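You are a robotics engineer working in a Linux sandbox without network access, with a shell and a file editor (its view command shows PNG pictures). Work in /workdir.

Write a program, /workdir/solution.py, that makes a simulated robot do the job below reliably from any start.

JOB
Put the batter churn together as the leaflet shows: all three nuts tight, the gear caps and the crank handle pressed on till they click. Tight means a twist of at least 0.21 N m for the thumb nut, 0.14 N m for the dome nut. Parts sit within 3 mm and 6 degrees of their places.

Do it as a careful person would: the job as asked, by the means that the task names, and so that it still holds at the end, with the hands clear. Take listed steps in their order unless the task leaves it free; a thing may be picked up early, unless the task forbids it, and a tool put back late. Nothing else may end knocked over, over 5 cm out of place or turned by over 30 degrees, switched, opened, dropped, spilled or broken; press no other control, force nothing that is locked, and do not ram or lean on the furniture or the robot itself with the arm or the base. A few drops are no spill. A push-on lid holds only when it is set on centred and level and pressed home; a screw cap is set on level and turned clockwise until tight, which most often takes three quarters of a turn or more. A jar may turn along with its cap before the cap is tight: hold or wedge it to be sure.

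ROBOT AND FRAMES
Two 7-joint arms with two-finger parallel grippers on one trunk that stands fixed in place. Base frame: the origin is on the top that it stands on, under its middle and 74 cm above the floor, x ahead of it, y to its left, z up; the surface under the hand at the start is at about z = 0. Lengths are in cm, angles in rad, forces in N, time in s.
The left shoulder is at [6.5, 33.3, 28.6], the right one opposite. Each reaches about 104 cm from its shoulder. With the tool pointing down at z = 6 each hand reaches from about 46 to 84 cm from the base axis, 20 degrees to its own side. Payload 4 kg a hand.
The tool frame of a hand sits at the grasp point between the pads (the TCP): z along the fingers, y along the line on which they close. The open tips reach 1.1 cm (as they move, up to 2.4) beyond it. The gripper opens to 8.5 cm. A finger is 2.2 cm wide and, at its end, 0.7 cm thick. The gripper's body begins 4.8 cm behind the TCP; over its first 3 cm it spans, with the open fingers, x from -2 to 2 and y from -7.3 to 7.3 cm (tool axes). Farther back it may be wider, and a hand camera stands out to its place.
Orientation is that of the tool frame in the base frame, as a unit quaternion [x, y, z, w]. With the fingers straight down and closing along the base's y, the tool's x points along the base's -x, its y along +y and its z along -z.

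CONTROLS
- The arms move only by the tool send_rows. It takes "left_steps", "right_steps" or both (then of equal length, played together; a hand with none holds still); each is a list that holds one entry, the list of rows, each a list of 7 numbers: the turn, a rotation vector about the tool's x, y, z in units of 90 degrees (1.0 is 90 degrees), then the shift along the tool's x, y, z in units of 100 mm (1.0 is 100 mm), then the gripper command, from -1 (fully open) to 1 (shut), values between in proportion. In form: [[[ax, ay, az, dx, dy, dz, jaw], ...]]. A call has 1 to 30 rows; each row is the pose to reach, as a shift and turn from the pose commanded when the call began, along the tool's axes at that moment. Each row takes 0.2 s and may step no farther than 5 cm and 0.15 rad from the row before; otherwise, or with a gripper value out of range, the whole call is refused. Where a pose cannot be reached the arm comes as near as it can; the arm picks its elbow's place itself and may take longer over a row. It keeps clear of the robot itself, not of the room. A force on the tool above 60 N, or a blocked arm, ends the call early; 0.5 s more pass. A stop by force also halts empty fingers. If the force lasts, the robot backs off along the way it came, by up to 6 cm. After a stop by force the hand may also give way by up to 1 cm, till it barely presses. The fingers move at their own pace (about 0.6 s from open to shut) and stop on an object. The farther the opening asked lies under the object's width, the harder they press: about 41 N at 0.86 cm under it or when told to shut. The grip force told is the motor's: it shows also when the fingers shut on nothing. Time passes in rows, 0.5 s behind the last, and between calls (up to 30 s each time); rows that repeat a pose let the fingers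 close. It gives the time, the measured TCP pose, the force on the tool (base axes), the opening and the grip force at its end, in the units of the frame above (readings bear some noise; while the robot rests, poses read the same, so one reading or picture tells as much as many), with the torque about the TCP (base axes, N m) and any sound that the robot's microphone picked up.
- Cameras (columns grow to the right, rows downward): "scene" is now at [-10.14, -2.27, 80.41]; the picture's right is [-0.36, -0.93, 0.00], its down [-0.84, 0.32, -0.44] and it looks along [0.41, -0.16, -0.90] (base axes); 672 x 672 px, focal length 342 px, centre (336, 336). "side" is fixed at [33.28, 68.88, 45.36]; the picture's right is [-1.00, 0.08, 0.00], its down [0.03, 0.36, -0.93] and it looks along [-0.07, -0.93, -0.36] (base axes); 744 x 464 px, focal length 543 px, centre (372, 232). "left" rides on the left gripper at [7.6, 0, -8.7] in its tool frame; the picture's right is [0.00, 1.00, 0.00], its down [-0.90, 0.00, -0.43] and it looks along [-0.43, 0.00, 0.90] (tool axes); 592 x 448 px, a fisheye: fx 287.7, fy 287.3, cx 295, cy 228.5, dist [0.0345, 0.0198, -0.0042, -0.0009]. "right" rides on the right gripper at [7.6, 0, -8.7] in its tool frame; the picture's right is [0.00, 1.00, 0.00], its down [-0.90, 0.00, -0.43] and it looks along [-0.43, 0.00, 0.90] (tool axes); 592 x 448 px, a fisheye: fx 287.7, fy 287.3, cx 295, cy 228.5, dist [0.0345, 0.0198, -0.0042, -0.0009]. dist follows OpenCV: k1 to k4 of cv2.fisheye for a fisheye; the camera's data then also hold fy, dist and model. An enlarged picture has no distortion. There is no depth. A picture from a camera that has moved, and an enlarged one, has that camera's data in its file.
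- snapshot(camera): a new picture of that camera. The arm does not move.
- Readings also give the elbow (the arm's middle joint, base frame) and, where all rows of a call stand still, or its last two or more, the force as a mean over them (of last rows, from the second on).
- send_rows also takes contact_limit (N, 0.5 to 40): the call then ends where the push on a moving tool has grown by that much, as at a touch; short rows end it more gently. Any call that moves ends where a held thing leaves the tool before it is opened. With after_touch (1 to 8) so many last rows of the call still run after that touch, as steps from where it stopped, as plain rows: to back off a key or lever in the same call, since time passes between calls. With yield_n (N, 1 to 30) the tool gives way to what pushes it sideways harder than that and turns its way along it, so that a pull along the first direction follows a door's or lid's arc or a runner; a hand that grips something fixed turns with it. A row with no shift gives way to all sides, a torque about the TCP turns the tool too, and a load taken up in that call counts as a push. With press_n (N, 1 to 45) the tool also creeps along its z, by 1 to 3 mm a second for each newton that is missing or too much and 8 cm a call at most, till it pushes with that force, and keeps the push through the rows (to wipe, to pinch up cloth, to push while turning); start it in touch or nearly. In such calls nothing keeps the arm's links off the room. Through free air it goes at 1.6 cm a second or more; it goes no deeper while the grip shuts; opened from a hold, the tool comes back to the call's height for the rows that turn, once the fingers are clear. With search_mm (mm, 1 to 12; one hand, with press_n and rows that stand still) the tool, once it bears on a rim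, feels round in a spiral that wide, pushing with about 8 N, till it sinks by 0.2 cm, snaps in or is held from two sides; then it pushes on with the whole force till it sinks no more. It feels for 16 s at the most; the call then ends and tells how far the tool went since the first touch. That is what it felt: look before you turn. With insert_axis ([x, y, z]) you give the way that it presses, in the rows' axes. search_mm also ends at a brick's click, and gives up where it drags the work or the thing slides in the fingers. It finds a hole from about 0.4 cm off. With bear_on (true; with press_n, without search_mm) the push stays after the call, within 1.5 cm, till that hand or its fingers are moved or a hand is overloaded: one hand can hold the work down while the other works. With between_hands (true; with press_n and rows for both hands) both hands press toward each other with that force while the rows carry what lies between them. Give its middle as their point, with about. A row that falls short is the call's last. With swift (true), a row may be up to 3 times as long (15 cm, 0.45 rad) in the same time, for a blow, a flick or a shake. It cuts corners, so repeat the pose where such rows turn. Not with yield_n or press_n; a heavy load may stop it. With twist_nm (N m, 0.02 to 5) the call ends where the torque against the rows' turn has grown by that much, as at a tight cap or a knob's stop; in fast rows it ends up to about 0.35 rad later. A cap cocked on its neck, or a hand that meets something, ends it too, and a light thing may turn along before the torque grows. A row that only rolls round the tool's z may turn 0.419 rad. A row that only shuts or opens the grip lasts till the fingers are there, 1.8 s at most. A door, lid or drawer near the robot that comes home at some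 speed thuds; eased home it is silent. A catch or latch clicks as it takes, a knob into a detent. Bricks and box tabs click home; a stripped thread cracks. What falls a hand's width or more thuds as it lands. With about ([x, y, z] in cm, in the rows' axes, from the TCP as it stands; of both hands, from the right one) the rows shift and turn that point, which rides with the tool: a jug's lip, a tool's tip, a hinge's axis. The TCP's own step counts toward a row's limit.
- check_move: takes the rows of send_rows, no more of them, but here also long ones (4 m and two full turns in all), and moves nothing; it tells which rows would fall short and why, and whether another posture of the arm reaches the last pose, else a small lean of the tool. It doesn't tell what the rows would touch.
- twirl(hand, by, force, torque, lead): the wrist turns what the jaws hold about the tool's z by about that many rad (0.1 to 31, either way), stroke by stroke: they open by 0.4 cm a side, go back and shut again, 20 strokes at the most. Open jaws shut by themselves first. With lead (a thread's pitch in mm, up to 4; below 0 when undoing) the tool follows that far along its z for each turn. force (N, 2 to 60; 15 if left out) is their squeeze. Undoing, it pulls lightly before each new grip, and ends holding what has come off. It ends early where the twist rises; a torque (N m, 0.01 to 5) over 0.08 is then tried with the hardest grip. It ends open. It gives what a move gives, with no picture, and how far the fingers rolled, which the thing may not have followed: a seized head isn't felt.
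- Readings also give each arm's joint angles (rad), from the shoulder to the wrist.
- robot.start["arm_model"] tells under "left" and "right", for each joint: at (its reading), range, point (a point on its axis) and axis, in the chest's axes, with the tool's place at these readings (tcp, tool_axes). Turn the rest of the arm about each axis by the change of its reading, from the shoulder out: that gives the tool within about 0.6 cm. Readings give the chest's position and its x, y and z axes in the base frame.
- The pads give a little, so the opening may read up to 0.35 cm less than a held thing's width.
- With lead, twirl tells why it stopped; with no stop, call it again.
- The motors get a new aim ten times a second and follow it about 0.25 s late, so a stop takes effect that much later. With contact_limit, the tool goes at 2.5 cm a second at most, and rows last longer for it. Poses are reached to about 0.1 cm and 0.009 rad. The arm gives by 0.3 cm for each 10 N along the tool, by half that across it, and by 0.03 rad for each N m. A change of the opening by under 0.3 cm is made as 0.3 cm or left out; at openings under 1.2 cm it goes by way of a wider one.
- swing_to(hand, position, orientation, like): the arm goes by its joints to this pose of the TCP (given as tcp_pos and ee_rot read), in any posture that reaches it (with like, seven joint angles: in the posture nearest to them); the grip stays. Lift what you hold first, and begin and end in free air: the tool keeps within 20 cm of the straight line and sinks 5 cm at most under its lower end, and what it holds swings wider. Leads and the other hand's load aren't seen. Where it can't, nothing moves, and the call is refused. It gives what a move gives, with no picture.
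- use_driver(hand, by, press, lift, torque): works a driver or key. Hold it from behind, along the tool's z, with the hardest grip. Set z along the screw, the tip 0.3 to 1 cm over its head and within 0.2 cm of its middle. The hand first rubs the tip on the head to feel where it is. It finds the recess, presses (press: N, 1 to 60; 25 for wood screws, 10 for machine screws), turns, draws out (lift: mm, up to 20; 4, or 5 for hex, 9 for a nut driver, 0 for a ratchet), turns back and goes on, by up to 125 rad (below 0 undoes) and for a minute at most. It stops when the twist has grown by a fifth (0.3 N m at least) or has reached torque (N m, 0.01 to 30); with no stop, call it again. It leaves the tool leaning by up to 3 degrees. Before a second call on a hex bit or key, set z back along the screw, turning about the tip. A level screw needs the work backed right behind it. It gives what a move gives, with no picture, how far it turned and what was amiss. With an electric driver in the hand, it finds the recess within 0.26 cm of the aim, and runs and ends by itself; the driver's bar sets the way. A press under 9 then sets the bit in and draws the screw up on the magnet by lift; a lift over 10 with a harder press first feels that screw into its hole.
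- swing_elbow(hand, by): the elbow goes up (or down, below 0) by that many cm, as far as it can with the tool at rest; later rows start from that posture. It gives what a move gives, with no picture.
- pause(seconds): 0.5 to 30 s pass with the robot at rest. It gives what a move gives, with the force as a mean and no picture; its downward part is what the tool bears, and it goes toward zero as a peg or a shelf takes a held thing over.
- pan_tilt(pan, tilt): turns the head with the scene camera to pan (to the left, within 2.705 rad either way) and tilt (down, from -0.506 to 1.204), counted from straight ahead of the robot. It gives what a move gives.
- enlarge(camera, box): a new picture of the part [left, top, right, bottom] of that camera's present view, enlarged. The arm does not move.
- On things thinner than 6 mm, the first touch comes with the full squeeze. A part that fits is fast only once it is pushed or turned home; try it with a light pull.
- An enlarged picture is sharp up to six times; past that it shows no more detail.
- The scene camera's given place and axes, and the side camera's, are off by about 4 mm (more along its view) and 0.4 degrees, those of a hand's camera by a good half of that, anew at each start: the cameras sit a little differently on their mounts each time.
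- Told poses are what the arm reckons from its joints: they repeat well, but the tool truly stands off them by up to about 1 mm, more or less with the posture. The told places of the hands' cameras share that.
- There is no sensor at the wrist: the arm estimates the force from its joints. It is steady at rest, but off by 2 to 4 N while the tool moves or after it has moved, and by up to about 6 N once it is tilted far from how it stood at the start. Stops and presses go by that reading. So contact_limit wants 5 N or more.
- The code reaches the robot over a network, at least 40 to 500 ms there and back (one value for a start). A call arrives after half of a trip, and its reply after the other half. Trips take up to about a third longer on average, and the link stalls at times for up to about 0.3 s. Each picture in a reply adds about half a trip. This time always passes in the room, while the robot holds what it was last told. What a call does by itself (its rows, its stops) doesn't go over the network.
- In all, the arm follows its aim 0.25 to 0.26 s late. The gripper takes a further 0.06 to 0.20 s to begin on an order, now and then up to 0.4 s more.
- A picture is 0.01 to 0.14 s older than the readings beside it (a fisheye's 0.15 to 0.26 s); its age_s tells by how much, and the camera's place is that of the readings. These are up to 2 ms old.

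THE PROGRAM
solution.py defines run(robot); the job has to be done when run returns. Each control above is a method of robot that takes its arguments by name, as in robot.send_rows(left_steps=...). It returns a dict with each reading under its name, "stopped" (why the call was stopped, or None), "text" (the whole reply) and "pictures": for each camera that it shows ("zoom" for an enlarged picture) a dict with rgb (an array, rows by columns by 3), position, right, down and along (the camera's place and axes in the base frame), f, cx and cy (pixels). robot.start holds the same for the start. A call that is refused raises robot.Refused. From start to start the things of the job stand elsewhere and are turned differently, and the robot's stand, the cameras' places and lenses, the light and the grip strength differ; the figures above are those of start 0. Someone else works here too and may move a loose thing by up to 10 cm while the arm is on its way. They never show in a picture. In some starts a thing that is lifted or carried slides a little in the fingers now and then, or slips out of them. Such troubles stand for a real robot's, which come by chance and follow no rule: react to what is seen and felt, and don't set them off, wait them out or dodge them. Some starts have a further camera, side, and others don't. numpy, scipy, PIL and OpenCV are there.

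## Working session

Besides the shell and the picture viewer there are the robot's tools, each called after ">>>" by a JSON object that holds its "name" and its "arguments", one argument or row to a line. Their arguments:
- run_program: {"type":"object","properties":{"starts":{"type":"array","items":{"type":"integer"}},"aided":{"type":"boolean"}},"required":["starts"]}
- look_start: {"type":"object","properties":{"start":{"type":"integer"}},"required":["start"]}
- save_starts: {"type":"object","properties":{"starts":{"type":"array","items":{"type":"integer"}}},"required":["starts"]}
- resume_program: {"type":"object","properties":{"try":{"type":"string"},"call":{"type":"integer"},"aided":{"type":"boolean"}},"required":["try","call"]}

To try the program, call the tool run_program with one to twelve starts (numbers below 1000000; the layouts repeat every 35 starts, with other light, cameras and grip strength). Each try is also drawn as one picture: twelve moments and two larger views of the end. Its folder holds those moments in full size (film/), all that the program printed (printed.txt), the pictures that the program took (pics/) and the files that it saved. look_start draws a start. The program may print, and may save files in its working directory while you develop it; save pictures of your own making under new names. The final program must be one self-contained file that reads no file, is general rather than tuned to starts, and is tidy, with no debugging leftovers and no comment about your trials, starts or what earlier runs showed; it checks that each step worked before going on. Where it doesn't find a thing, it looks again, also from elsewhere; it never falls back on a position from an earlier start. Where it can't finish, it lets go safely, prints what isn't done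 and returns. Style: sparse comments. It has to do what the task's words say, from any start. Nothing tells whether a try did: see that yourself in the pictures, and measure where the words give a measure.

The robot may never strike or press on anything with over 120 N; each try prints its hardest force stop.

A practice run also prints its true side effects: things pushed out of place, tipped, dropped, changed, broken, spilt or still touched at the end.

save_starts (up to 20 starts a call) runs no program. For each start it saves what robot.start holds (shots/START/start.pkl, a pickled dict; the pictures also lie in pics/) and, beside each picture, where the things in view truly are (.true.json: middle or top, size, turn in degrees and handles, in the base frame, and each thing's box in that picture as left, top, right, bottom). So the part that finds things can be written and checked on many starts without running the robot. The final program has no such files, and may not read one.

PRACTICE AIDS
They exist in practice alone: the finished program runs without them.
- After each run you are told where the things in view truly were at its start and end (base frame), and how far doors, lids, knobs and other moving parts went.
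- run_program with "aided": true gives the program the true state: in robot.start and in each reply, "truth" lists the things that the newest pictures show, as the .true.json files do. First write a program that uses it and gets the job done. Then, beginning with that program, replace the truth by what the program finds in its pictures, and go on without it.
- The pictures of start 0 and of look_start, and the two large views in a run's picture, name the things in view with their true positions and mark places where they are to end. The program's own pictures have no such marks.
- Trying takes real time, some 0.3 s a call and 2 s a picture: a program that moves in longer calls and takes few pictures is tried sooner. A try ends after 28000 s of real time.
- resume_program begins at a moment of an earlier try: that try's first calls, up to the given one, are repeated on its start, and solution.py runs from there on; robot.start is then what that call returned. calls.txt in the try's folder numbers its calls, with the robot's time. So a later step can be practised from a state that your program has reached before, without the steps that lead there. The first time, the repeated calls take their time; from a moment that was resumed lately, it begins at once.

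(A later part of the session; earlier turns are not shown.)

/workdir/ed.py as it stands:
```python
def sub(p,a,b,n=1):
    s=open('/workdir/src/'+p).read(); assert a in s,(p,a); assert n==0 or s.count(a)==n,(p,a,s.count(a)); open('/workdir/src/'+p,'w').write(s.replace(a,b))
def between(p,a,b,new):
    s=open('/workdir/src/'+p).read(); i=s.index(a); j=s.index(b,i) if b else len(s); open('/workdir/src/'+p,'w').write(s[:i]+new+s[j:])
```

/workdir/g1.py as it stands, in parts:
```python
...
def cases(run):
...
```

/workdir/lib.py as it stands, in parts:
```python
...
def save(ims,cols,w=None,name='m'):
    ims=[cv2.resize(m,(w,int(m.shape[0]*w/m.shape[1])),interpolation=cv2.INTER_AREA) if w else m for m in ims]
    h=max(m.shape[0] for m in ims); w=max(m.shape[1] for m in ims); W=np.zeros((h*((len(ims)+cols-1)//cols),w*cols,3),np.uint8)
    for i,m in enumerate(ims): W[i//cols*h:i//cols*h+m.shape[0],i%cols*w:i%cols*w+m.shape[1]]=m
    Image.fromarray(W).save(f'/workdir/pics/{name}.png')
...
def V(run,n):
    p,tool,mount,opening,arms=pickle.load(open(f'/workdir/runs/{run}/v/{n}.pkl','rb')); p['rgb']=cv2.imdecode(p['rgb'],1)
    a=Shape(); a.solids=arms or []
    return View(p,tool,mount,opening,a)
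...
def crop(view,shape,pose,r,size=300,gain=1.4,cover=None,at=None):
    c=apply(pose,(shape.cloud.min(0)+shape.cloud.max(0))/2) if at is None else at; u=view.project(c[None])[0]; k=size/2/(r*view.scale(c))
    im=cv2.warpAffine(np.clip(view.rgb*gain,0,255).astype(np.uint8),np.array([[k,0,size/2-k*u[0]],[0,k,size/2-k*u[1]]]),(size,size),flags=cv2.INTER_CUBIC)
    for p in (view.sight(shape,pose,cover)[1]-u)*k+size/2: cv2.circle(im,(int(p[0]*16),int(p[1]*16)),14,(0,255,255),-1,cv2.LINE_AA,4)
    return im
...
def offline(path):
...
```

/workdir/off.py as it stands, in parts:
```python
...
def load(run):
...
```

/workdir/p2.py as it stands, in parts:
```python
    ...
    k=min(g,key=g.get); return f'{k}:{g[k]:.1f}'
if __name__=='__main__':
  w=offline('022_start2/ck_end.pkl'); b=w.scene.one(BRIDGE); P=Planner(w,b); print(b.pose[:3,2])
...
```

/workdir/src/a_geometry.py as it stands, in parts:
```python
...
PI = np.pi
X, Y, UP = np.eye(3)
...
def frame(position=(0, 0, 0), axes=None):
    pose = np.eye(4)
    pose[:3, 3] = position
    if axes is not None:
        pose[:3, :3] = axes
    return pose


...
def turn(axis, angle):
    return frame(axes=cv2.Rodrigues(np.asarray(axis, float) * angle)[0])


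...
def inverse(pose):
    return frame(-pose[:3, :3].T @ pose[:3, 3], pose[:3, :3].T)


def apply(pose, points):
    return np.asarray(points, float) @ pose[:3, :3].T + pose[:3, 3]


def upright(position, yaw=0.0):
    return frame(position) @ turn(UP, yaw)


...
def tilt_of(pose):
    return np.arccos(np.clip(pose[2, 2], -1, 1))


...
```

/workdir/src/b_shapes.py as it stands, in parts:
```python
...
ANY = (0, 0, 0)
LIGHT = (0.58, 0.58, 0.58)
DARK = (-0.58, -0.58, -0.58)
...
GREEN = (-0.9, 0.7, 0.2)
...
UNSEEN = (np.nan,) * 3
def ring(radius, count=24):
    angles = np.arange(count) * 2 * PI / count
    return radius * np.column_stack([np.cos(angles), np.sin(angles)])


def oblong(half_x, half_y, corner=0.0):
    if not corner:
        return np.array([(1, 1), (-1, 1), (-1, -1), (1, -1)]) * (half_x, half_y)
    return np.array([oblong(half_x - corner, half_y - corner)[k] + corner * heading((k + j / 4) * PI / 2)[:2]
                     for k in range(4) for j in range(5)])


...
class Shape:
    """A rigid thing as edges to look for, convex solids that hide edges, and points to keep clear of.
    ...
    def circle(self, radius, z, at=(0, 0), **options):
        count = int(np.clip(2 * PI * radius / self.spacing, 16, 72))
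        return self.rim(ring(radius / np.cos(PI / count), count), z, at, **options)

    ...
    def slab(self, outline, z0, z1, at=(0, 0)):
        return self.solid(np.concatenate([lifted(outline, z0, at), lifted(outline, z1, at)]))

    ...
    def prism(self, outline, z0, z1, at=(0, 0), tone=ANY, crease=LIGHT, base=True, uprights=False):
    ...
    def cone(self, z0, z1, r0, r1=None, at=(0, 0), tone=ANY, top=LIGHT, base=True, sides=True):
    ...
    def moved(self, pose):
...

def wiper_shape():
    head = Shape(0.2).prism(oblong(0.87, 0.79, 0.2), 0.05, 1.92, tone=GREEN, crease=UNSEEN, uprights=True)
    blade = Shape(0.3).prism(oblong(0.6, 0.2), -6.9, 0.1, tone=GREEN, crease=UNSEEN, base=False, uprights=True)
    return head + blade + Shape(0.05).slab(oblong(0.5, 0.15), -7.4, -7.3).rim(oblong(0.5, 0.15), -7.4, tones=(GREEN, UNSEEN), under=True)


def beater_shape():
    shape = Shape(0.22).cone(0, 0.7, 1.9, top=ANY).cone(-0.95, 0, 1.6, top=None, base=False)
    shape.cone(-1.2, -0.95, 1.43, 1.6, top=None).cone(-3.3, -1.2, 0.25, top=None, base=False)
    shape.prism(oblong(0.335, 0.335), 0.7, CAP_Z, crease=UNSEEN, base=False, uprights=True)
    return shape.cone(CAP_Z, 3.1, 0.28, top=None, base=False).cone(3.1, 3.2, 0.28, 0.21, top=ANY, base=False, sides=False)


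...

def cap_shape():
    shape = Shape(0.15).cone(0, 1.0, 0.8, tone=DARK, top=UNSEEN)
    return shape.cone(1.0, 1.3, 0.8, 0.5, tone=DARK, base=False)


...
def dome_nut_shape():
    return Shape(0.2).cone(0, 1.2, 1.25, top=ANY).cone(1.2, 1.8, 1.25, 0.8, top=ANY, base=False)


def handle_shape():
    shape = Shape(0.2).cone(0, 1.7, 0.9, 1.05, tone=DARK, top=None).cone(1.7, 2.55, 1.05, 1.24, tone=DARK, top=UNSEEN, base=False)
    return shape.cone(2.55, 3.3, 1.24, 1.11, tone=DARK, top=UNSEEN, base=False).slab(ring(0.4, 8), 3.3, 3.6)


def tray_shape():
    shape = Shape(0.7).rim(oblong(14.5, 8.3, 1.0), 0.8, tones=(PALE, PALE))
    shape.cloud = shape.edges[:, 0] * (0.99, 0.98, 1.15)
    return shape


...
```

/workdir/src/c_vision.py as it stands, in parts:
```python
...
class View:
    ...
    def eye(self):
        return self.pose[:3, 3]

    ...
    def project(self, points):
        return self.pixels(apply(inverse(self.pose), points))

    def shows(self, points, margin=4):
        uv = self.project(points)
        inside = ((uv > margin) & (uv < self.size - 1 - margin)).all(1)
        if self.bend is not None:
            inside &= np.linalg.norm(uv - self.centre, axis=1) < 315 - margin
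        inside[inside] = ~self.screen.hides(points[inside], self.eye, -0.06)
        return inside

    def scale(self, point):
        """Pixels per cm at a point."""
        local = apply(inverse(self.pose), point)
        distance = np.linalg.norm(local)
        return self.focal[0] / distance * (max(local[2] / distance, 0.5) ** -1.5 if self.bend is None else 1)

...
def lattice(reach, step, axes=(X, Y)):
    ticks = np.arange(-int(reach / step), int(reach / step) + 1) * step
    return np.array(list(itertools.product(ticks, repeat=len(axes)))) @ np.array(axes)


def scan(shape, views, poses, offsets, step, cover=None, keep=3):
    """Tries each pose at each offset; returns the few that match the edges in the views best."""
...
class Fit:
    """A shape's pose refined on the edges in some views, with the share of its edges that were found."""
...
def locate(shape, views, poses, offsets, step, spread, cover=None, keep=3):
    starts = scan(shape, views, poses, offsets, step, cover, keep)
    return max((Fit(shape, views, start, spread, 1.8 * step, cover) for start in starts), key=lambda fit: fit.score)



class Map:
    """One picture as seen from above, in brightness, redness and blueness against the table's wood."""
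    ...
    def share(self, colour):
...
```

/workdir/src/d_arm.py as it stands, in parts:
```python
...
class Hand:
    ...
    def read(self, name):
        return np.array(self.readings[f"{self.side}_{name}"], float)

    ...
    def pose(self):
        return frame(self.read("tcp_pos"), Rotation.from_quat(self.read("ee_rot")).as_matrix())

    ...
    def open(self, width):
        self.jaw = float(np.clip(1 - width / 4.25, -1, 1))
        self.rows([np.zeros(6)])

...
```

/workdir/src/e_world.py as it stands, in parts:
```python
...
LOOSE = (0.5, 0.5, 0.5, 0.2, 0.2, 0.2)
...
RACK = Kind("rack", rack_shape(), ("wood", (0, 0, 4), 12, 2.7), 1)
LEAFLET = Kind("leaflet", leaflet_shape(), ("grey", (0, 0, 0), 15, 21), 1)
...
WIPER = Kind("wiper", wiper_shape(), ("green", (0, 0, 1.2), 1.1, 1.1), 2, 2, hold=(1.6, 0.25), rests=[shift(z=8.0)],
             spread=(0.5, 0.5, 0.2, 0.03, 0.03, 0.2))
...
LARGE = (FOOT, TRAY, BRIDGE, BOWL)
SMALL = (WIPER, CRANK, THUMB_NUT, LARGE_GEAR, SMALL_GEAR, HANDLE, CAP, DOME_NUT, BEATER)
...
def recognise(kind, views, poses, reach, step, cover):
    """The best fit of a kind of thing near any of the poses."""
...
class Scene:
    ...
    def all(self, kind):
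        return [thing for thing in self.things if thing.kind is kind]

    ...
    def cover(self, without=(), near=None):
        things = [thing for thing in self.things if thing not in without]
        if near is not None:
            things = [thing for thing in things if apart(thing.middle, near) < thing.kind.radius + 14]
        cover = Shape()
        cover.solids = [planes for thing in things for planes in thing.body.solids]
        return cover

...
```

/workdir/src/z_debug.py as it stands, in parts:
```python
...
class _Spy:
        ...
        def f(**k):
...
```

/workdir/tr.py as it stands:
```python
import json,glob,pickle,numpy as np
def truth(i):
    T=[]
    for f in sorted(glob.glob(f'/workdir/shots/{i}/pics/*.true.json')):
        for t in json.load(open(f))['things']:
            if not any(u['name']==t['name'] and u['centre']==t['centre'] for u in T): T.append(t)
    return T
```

```bash
cd /workdir; grep "^ R\|^TRUTH-M\|^vantage" runs/024_start50/log.txt | cut -c1-110; grep "small wiper" runs/024_start50/log.txt | head -12; python - <<'EOF'
import pickle
s=pickle.load(open('/workdir/runs/024_start47/ck_calib.pkl','rb'))[4]
for k in ('right_tcp_pos','right_elbow','right_joint angles','left_tcp_pos','left_elbow','left_joint angles'): print(k,s[k])
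print(s['arm_model']['right']['range'])
EOF
ls shots | wc -l
```

```text
vantage 1 missing ['tray', 'wiper', 'crank arm', 'thumb nut', 'large gear', 'small gear', 'crank handle', 'gea
vantage 2 missing ['wiper', 'crank arm', 'thumb nut', 'crank handle'] doubtful ['beater']
vantage 3 missing ['wiper', 'thumb nut'] doubtful ['beater', 'wiper']
vantage 4 missing ['wiper', 'thumb nut'] doubtful ['beater', 'wiper']
vantage 5 missing ['wiper', 'thumb nut'] doubtful ['beater', 'wiper']
vantage 6 missing ['wiper', 'thumb nut'] doubtful ['beater', 'wiper']
vantage 7 missing ['wiper', 'thumb nut'] doubtful ['wiper']
 R leaflet [63.9 -5.3 13.5] 0.83 
 R foot [35.2 -4.9  6.2] 0.76 err [ 0.03  0.05 -0.1 ] tilt 0/0 yaw 88/-92.0
 R bridge [15.9 14.3  5. ] 0.75 err [-0.55  0.25 -0.31] tilt 14/0 yaw 58/-122.0
 R bowl [41.2 22.2  3.3] 0.69 err [-0.08  0.05 -0.55] tilt 0/0 yaw -4/-83.0
 R tray [ 31.2 -38.1   0.9] 0.59 
 R thumb nut [ 26.6 -38.7   0.9] 0.75 err [ 0.32  0.15 -0.06] tilt 0/0 yaw -4/-87.0
 R large gear [ 34.9 -38.3   2.7] 0.82 err [ 0.31  0.33 -0.04] tilt 0/0 yaw -173/-87.0
 R small gear [ 25.9 -27.3   1.3] 0.83 err [0.24 0.28 0.03] tilt 0/0 yaw 94/-87.0
 R small gear [ 26.3 -32.9   1.3] 0.84 err [0.3  0.3  0.03] tilt 0/0 yaw 94/-87.0
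 R gear cap [ 31.2 -27.1   1. ] 0.61 err [ 0.18  0.23 -0.08] tilt 0/0 yaw 1/-87.0
 R gear cap [ 31.5 -32.1   1. ] 0.61 err [ 0.3   0.25 -0.08] tilt 0/0 yaw -1/-87.0
 R dome nut [ 36.  -29.2   1.3] 0.82 
 R beater [ 43.8 -18.1   1.2] 0.6 err [ 0.17  0.02 -0.63] tilt 87/88 yaw 74/99.0
 R wiper [ 48.5 -46.8   5.2] 0.54 err [-0.01  0.16 -0.1 ] tilt 1/0 yaw 96/-82.0
 R rack [ 47.3 -37.2   2. ] 0.72 
 R crank arm [ 33.  -47.5   1.5] 0.55 err [ 0.16  0.14 -0.2 ] tilt 0/0 yaw -86/-87.0
 R crank handle [ 27.2 -49.9   2.2] 0.85 err [ 0.26  0.19 -0.  ] tilt 0/0 yaw 0/-87.0
 R beater [47.8 -5.4  1. ] 0.69 err [ 0.1  -0.84 -0.76] tilt 87/88 yaw -44/-7.0
  small wiper [ 47.7 -43.6] 0.32 132
  small wiper [ 48.6 -50.2] 0.54 132
right_tcp_pos [34.89, -29.96, 40.81]
right_elbow [5.99, -42.22, 69.6]
right_joint angles [1.477, -0.234, 1.094, 1.614, 0.208, 1.635, 2.759]
left_tcp_pos [54.35, 0.63, 28.12]
left_elbow [30.61, 21.18, 60.6]
left_joint angles [0.468, 0.71, -0.281, 0.934, 0.182, 1.518, 2.447]
[[-3.05433, 3.05433], [-2.19911, 2.19911], [-3.05433, 3.05433], [0.03491, 2.53073], [-3.05433, 3.05433], [-2.04204, 2.04204], [-3.05433, 3.05433]]
20
```

```bash
cd /workdir; python - <<'EOF'
import pickle,glob,re
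for n in range(20):
    s=pickle.load(open(f'shots/{n}/start.pkl','rb'))
    w=[re.findall(r'walls \((.*?), (.*?)\)',open(f).read()) for f in glob.glob(f'runs/02[123]_start{n}/log.txt')]; w=[x for x in w if x]
    print(n,*[f"{[round(v) for v in s[k]]}" for k in ('right_tcp_pos','right_elbow','left_tcp_pos','left_elbow')],w and [round(float(x)) for x in w[0][0]])
EOF
grep -h "^   #[123] " runs/023_start12/log.txt | cut -c1-150; grep -A0 "small thumb" runs/024_start50/log.txt | head
```

```text
0 [43, -51, 33] [17, -34, 69] [37, -6, 34] [16, 17, 66] [74, -79]
1 [41, -22, 36] [11, -30, 70] [36, 10, 33] [14, 31, 70] [70, -45]
2 [37, -28, 34] [14, -6, 60] [36, 11, 37] [13, 32, 70] [74, -48]
3 [42, -59, 34] [20, -38, 68] [54, -3, 28] [30, 18, 59] []
4 [38, -26, 34] [11, -43, 69] [54, 7, 28] [32, 29, 62] [74, -49]
5 [38, -39, 36] [12, -57, 63] [54, -1, 28] [31, 20, 60] [69, -79]
6 [38, -53, 32] [14, -34, 70] [45, -8, 28] [25, 16, 62] [75, -60]
7 [28, -37, 33] [3, -17, 67] [54, 2, 28] [30, 22, 61] [74, -48]
8 [41, -35, 32] [11, -32, 70] [54, 5, 28] [28, 22, 63] [69, -44]
9 [17, -66, 37] [8, -36, 71] [54, -6, 30] [30, 13, 57] [74, -79]
10 [17, -66, 32] [9, -37, 70] [54, -1, 28] [31, 20, 60] [73, -79]
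11 [30, -35, 31] [7, -14, 66] [54, -2, 28] [31, 19, 59] [69, -44]
12 [37, -40, 40] [6, -34, 71] [54, -4, 28] [32, 18, 58] [73, -49]
13 [34, -42, 40] [4, -33, 71] [54, 3, 31] [30, 23, 62] [73, -49]
14 [40, -36, 41] [12, -24, 69] [37, 7, 32] [16, 30, 69] [74, -49]
15 [41, -42, 31] [18, -21, 67] [37, -5, 28] [18, 19, 66] [74, -64]
16 [37, -51, 36] [11, -34, 70] [54, -5, 28] [32, 18, 58] [75, -74]
17 [36, -40, 36] [6, -34, 71] [54, 0, 28] [31, 21, 60] [74, -49]
18 [35, -52, 36] [9, -35, 71] [45, -8, 33] [21, 13, 62] [75, -79]
19 [37, -45, 38] [8, -34, 71] [54, -8, 28] [30, 13, 56] [75, -79]
   #1 t2 l send_ 9r j-1.00  [31.96, -4.37, 28.13] F [-0.3, 0.3, 1.2] w 8.53 0.0   
   #2 t4 r send_ 3r j-1.00  [32.0, -39.6, 40.4] F [-0.4, -0.4, 0.2] w 8.53 0.0   
   #3 t12 l swing   [29.99, 32.01, 33.99] F [-0.1, -0.4, 0.0] w 8.53 0.0   
  small thumb nut [ 26.7 -38.5] 0.75 73
```

```bash
cd /workdir; cat > t1.py <<'EOF'
exec(open('lib.py').read())
import re,os
for run in ['024_start50','024_start44','024_start46','024_start47','024_start49','023_start13','023_start16','023_start18']:
    w=offline(run+'/ck_calib.pkl'); out=[]
    T=[np.array(l.split('[')[1].split(']')[0].split(),float) for l in open(f'runs/{run}/log.txt') if l.startswith(' R thumb')]
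    if run=='024_start50': T.append(np.array([26.6,-44.5,1]))
    for n in range(2,30):
        v=V(run,n)
        if v.bend is None or not v.shows(np.array(T)).all(): continue
        c=Map(v); s=c.share('brass')
        for t in T:
            m=np.linalg.norm(c.POINTS[...,:2]-t[:2],axis=-1); out.append(f'{np.median(c.tones[m<1.2],0)}{s[m<1.3].mean():.2f}')
        out.append(f'tray {np.median(c.tones[(m>2)&(m<2.5)],0)}')
        if len(out)>=6: break
    print(run,*out)
EOF
python t1.py; python - <<'EOF'
exec(open('/workdir/lib.py').read())
r='024_start50'; w=offline(r+'/ck_calib.pkl'); ims=[]
for n in range(2,40):
    v=V(r,n)
    if v.bend is None and v.shows(np.array([[47.8,-41.5,9]]))[0] and len(ims)<4:
        p=upright((47.8,-41.5,8),np.radians(-82)); f=recognise(WIPER,[v],[p],1,.25,w.scene.cover([t for t in w.scene.things if t.kind in SMALL])); print(n,f.score); ims.append(crop(v,WIPER.shape,f.pose,4,400,cover=w.scene.cover([t for t in w.scene.things if t.kind in SMALL]),at=f.pose[:3,3]-UP))
v=V('024_start44',int(open('/workdir/runs/024_start44/log.txt').read().split('DROP wiper')[1].split('[(')[1].split(')')[0].split(',')[1])); ims.append(cv2.resize(np.clip(v.rgb*1.3,0,255).astype(np.uint8),(400,400)))
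v=V('024_start46',int(open('/workdir/runs/024_start46/log.txt').read().split('DROP wiper')[2].split('[(')[1].split(')')[0].split(',')[1])); ims.append(cv2.resize(np.clip(v.rgb*1.3,0,255).astype(np.uint8),(400,400)))
save(ims,3)
EOF
```

```text
024_start50 [-0.24 -0.04 -0.47]0.90 [-0.26 -0.04 -0.46]0.73 tray [-0.28 -0.22  0.3 ]
024_start44 [ 0.07 -0.06 -0.42]0.85 [ 0.1  -0.08 -0.51]0.89 tray [ 0.06 -0.28  0.38]
024_start46 [-0.12 -0.04 -0.5 ]0.75 [-0.16 -0.04 -0.57]0.91 tray [-0.12 -0.24  0.36] [ 0.07 -0.1  -0.14]0.47 [ 0.03 -0.05 -0.44]0.65 tray [ 0.09 -0.25  0.35]
024_start47 [-0.28 -0.04 -0.46]0.86 [-0.38 -0.02 -0.46]0.83 tray [-0.32 -0.22  0.3 ] [-0.2  -0.02 -0.55]0.90 [-0.2  -0.02 -0.59]0.88 tray [-0.16 -0.25  0.34]
024_start49 [-0.36 -0.05 -0.42]0.86 [-0.33 -0.05 -0.46]0.86 tray [-0.27 -0.24  0.31] [-0.18 -0.04 -0.52]0.93 [-0.19 -0.04 -0.57]0.89 tray [-0.09 -0.26  0.37]
023_start13 [-0.29 -0.04 -0.43]0.73 [-0.25 -0.05 -0.52]0.72 tray [-0.21 -0.22  0.29] [-0.15 -0.02 -0.5 ]0.84 [-0.13 -0.02 -0.52]0.82 tray [-0.1  -0.25  0.36]
023_start16 [-0.06 -0.05 -0.54]0.86 [-0.   -0.06 -0.52]0.88 tray [-0.01 -0.27  0.37] [ 0.18 -0.01 -0.57]0.77 [ 0.13 -0.03 -0.48]0.65 tray [ 0.12 -0.24  0.35]
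023_start18 [-0.07 -0.03 -0.57]0.85 [-0.06 -0.03 -0.55]0.86 tray [-0.13 -0.25  0.35] [-0.06 -0.04 -0.57]0.83 [-0.01 -0.05 -0.52]0.83 tray [ 0.02 -0.27  0.37]
12 0.6440588438749867
13 0.6661183607042301
```

View /workdir/pics/m.png

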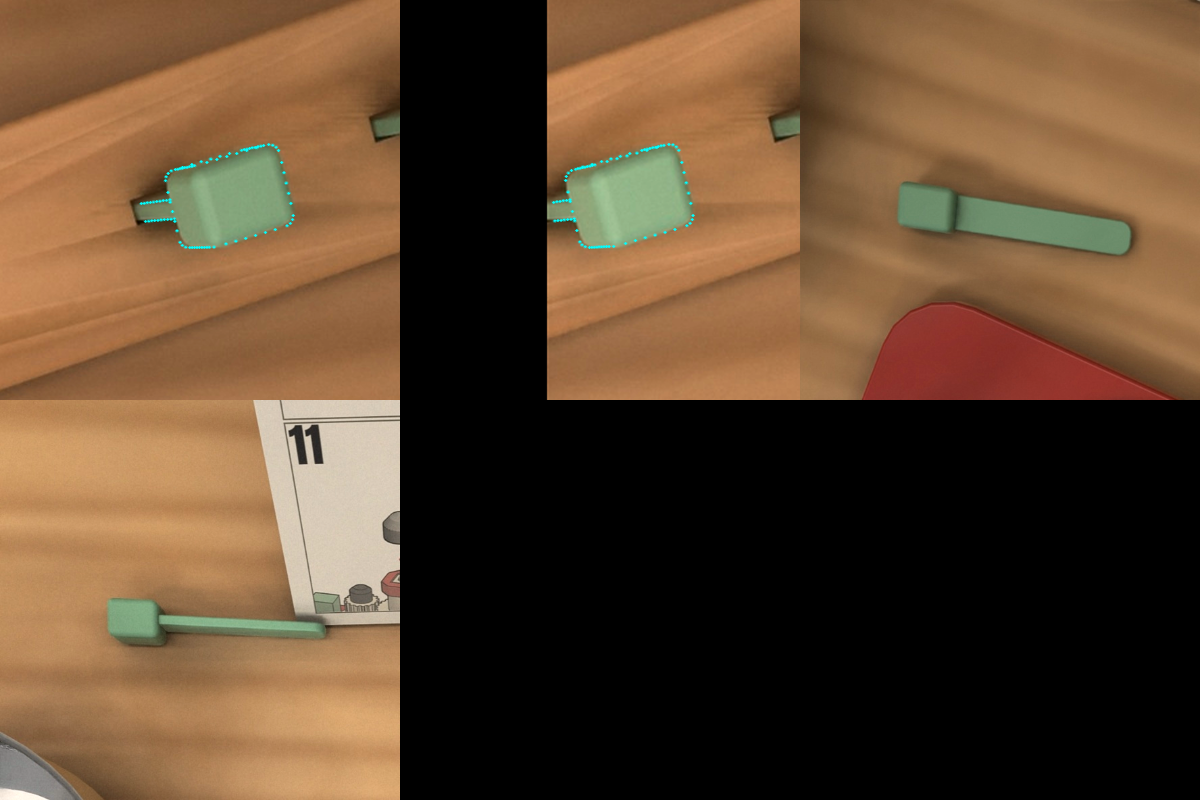

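```bash
cd /workdir; python - <<'EOF'
exec(open('/workdir/lib.py').read())
r='024_start50'; ims=[]
for n in range(2,40):
    v=V(r,n)
    if v.bend is not None and len(ims)<8:
        im=np.clip(v.rgb*1.4,0,255).astype(np.uint8); P=np.array([[26.6,-44.5,1],[47.8,-41.5,9]]); print(n,v.tool[:3,3],v.shows(P))
        for u in v.project(P): cv2.circle(im,(int(u[0]),int(u[1])),14,(0,255,255),1)
        ims.append(im)
save(ims,4,330)
EOF
```

```text
2 [30.02 31.98 34.  ] [False False]
3 [31.01 10.   33.97] [ True False]
11 [ 43.97 -29.99  34.02] [False  True]
21 [ 30.01 -13.97  33.98] [False False]
29 [29.99 46.02 34.  ] [False False]
35 [30.06 11.96 33.97] [False False]
```

View /workdir/pics/m.png

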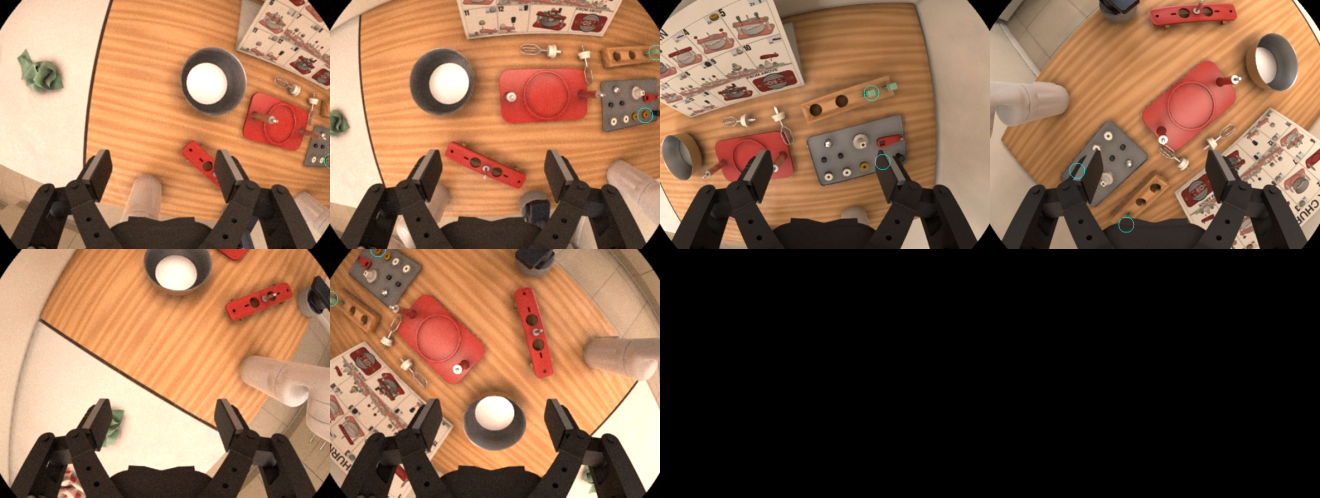

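```bash
cd /workdir; cat > d1.py <<'EOF'
exec(open('/workdir/lib.py').read())
K={k.name:k for k in LARGE+SMALL+(RACK,LEAFLET)}
CASES=[]
for s in (44,46,49,50):
    for c in pickle.load(open(f'/workdir/runs/024_start{s}/cases.pkl','rb')): c['run']=f'024_start{s}'; CASES.append(c)
def tile(v,c,r,size=200):
    u=v.project(np.array([c]))[0]; k=size/2/(r*v.scale(np.array(c)))
    return cv2.warpAffine(np.clip(v.rgb*1.5,0,255).astype(np.uint8),np.array([[k,0,size/2-k*u[0]],[0,k,size/2-k*u[1]]]),(size,size),flags=cv2.INTER_CUBIC)
if __name__=='__main__':
    ims=[]
    for i,c in enumerate(CASES):
        t=c['truth']
        if t and ((c['kind'],t['tilt']) in (('gear cap',180),('gear cap',90),('thumb nut',180),('crank handle',83),('crank handle',121),('small gear',90),('crank arm',90)) or c['kind']=='gear cap' and i in(15,27)):
            for g,n in c['views'][:2]:
                if n: im=tile(V(c['run'],n),t['centre'],K[c['kind']].radius+.8,160); cv2.putText(im,f"{i}:{t['tilt']}",(2,14),0,.5,(255,255,0)); ims.append(im)
    save(ims,8)
EOF
python d1.py
```

```text
(no output)
```

View /workdir/pics/m.png

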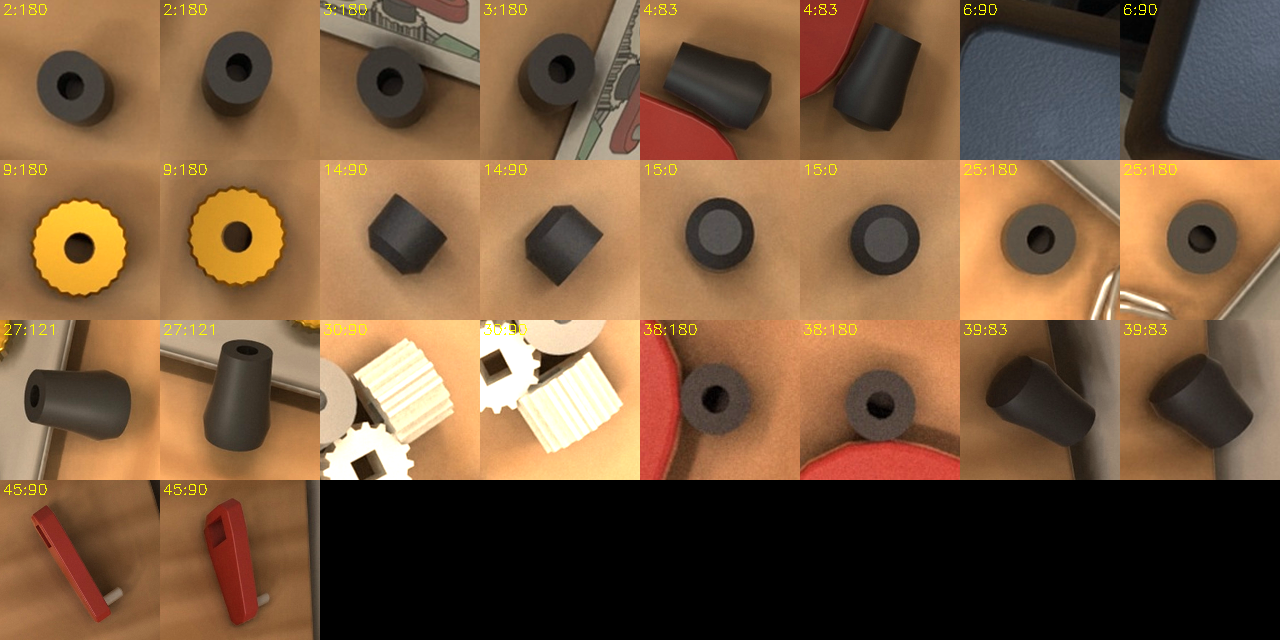

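```bash
cd /workdir; cat > e1.py <<'EOF'
from ed import *
sub('b_shapes.py','''    return shape.cone(1.0, 1.3, 0.8, 0.5, tone=DARK, base=False)
''','''    return shape.cone(1.0, 1.3, 0.8, 0.5, tone=DARK, base=False) + bore_shape(0.3)
''')
sub('b_shapes.py','''def cap_shape():''','''def bore_shape(radius):
    return Shape(0.07).circle(radius, 0, tones=(LIGHT, LIGHT), hole=True, under=True)


def drum_shape(radius, length, tone=ANY):
    """The outline of a toothed or knurled part that lies on its side."""
    return Shape(0.15).cone(0, length, radius, tone=tone, top=UNSEEN)


def cap_shape():''')
between('b_shapes.py','def handle_shape','def tray_shape','''def handle_shape():
    shape = Shape(0.2).cone(0, 1.7, 0.9, 1.05, tone=DARK, top=None).cone(1.7, 2.6, 1.05, 1.24, tone=DARK, top=UNSEEN, base=False)
    return shape.cone(2.6, 3.6, 1.24, 0.65, tone=DARK, top=UNSEEN, base=False) + bore_shape(0.38)


''')
EOF
python e1.py; cat > d2.py <<'EOF'
exec(open('/workdir/d1.py').read().split("if __name__")[0])
import sys
def truefit(c,shape,rots):
    t=c['truth']; vs=[V(c['run'],n) for g,n in c['views'] if n]; k=K[c['kind']]
    poses=[]
    for r in rots:
        for yaw in np.arange(0,2*PI,.08):
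            p=turn(UP,yaw)@r; poses.append(frame(np.array(t['centre'])-apply(p,k.middle))@p)
    return vs,locate(shape,vs,poses,lattice(.3,.15,np.eye(3)),.15,LOOSE,keep=4)
if __name__=='__main__':
    ims=[]
    for i,rots,r in ((4,[turn(Y,1.45)],2.3),(27,[turn(Y,2.11)],2.3),(14,[turn(Y,1.57)],1.3),(2,[turn(Y,PI)],1.3),(0,[turn(X,1.48)],5.2),(13,[turn(Y,1.54)],5.2)):
        c=CASES[i]; k=K[c['kind']]; vs,f=truefit(c,k.shape,rots); print(i,k.name,round(f.score,2),apply(f.pose,k.middle)-c['truth']['centre'],np.degrees(tilt_of(f.pose)))
        ims.append(crop(vs[0],k.shape,f.pose,r,330 if r<5 else 660))
    save([np.vstack([np.hstack(ims[:4]),np.hstack(ims[4:])[130:530]])],1)
EOF
python d2.py
```

```text
4 crank handle 0.34 [-0.18  0.12 -0.33] 81.72984721340859
27 crank handle 0.51 [-0.06  0.1   0.41] 120.0368145026722
14 gear cap 0.6 [ 0.04 -0.06  0.53] 92.50360828591346
2 gear cap 0.62 [-0.19 -0.    0.03] 179.46404274050963
0 wiper 0.38 [-0.11 -0.15  0.3 ] 90.23585111474239
13 wiper 0.66 [-0.1  -0.05  0.18] 91.8974592582416
```

View /workdir/pics/m.png

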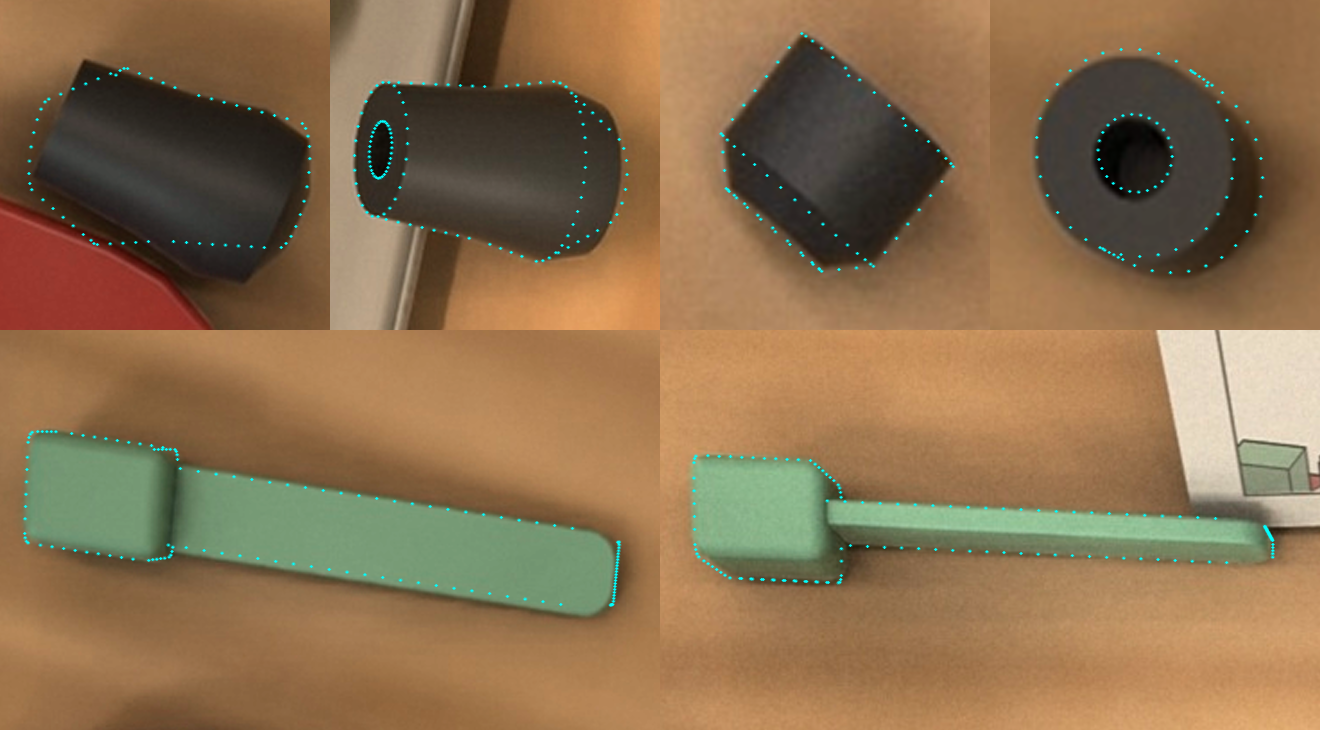

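```bash
cd /workdir; cat > d3.py <<'EOF'
exec(open('/workdir/d1.py').read().split("if __name__")[0])
import sys
def start(c,shape,mid,rots):
    t=c['truth']; vs=[V(c['run'],n) for g,n in c['views'] if n]; poses=[]
    for r in rots:
        for yaw in np.arange(0,2*PI,.06):
            p=turn(UP,yaw)@r; poses.append(frame(np.array(t['centre'])-apply(p,mid))@p)
    p=scan(shape,vs[:1],poses,lattice(.3,.1),.12)[0]
    return vs[:2],p
def fitz(shape,vs,p,mid):
    W=frame(apply(p,mid)); return Fit(shape.moved(inverse(W)@p),vs,W,(.3,.3,.02,.01,.01,.1),.25)
def tune(make,x,steps,items,mid):
    def val(x): s=make(*x); return np.mean([fitz(s,vs,p,mid).score for vs,p in items])
    x=list(x); best=val(x); print('start',round(best,3))
    for sc in (1,.5):
        for i,st in enumerate(steps):
            for sg in (1,-1):
                while st:
                    y=list(x); y[i]+=sg*st*sc; v=val(y)
                    if v>best+.002: best,x=v,y
                    else: break
    print(np.round(x,3).tolist(),round(best,3),[round(fitz(make(*x),vs,p,mid).score,2) for vs,p in items]); return x
def wiper(hx,hy,z0,z1,bw,bt,tip,r):
    head=Shape(0.2).prism(oblong(hx,hy,0.2),z0,z1,tone=GREEN,crease=UNSEEN,uprights=True)
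    blade=Shape(0.3).prism(oblong(bw,(tip+1)/2,r),-bt,bt,(0,(1-tip)/2),tone=GREEN,crease=UNSEEN)
    return head+blade.moved(turn(X,PI/2))
def handle(r0,z1,r1,z2,r2,z3,r3):
    shape=Shape(0.2).cone(0,z1,r0,r1,tone=DARK,top=None).cone(z1,z2,r1,r2,tone=DARK,top=UNSEEN,base=False)
    return shape.cone(z2,z3,r2,r3,tone=DARK,top=UNSEEN,base=False)+bore_shape(.38)
if sys.argv[1]=='w':
    x=(.87,.79,.05,1.92,.7,.19,7.4,.5); mid=np.array([0,0,-2.7])
    items=[start(c,wiper(*x),mid,[turn(X,-1.484) if c['truth']['tilt']==85 else turn(Y,1.535)]) for c in CASES if c['kind']=='wiper' and c['truth']['tilt']<90]
    tune(wiper,x,(.03,.03,.04,.04,.03,.03,.05,.1),items,mid)
else:
    x=(.9,1.7,1.05,2.6,1.24,3.6,.65); mid=np.array([0,0,1.8])
    items=[start(c,handle(*x),mid,[turn(Y,np.radians(c['truth']['tilt']))]) for c in CASES if c['kind']=='crank handle']
    x=tune(handle,x,(.03,.2,.03,.1,.03,.05,.06),items,mid); ims=[]
    for vs,p in items:
        f=fitz(handle(*x),vs,p,mid); ims.append(crop(vs[0],handle(*x),f.pose@inverse(frame(apply(p,mid)))@p,2.3,300))
    save(ims,4)
EOF
python d3.py w & python d3.py h; wait
```

```text
start 0.41
[0.87, 1.8, 1.02, 2.6, 1.21, 3.55, 0.68] 0.524 [np.float64(0.34), np.float64(0.66), np.float64(0.51), np.float64(0.6)]
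start 0.538
[0.885, 0.79, 0.05, 1.94, 0.7, 0.19, 7.35, 0.5] 0.554 [np.float64(0.46), np.float64(0.58), np.float64(0.59), np.float64(0.73), np.float64(0.43), np.float64(0.54)]
```

View /workdir/pics/m.png

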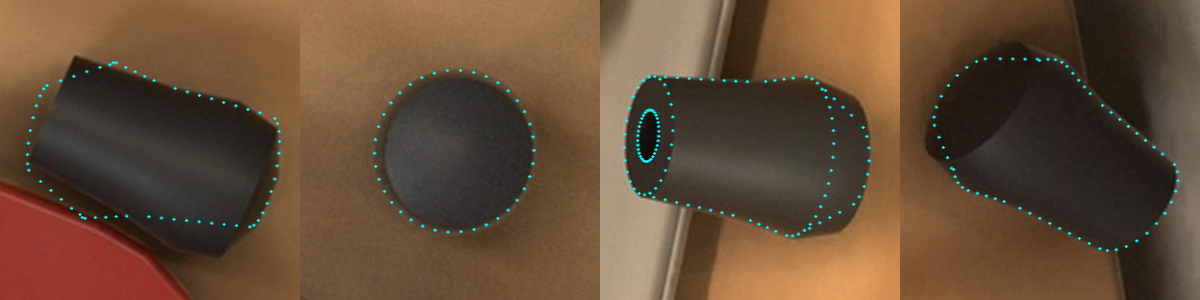

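```bash
cd /workdir; cat > e2.py <<'EOF'
from ed import *
between('b_shapes.py','def handle_shape','def tray_shape','''def handle_shape():
    shape = Shape(0.2).cone(0, 1.7, 0.9, 1.05, tone=DARK, top=None).cone(1.7, 2.55, 1.05, 1.24, tone=DARK, top=UNSEEN, base=False)
    return shape.cone(2.55, 3.3, 1.24, 1.11, tone=DARK, top=UNSEEN, base=False).slab(ring(0.4, 8), 3.3, 3.55) + bore_shape(0.38)


''')
between('b_shapes.py','def wiper_shape','def beater_shape','''def wiper_shape():
    head = Shape(0.2).prism(oblong(0.88, 0.79, 0.2), 0.05, 1.93, tone=GREEN, crease=UNSEEN, uprights=True)
    blade = Shape(0.3).prism(oblong(0.7, 4.18, 0.5), -0.19, 0.19, (0, -3.18), tone=GREEN, crease=UNSEEN)
    return head + blade.moved(turn(X, PI / 2))


''')
sub('b_shapes.py','''    return Shape(0.2).cone(0, 1.2, 1.25, top=ANY).cone(1.2, 1.8, 1.25, 0.8, top=ANY, base=False)''',
'''    return Shape(0.2).cone(0, 1.2, 1.25, top=ANY).cone(1.2, 1.8, 1.25, 0.8, top=ANY, base=False) + bore_shape(0.33)''')
EOF
python e2.py; python - <<'EOF'
exec(open('/workdir/d1.py').read().split("if __name__")[0])
ims=[]
for i,c in enumerate(CASES):
    if c['kind']=='dome nut':
        v=V(c['run'],c['views'][0][0]); ims.append(tile(v,c['at']*(1,1,0),14,330))
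save(ims,4)
EOF
```

```text
(no output)
```

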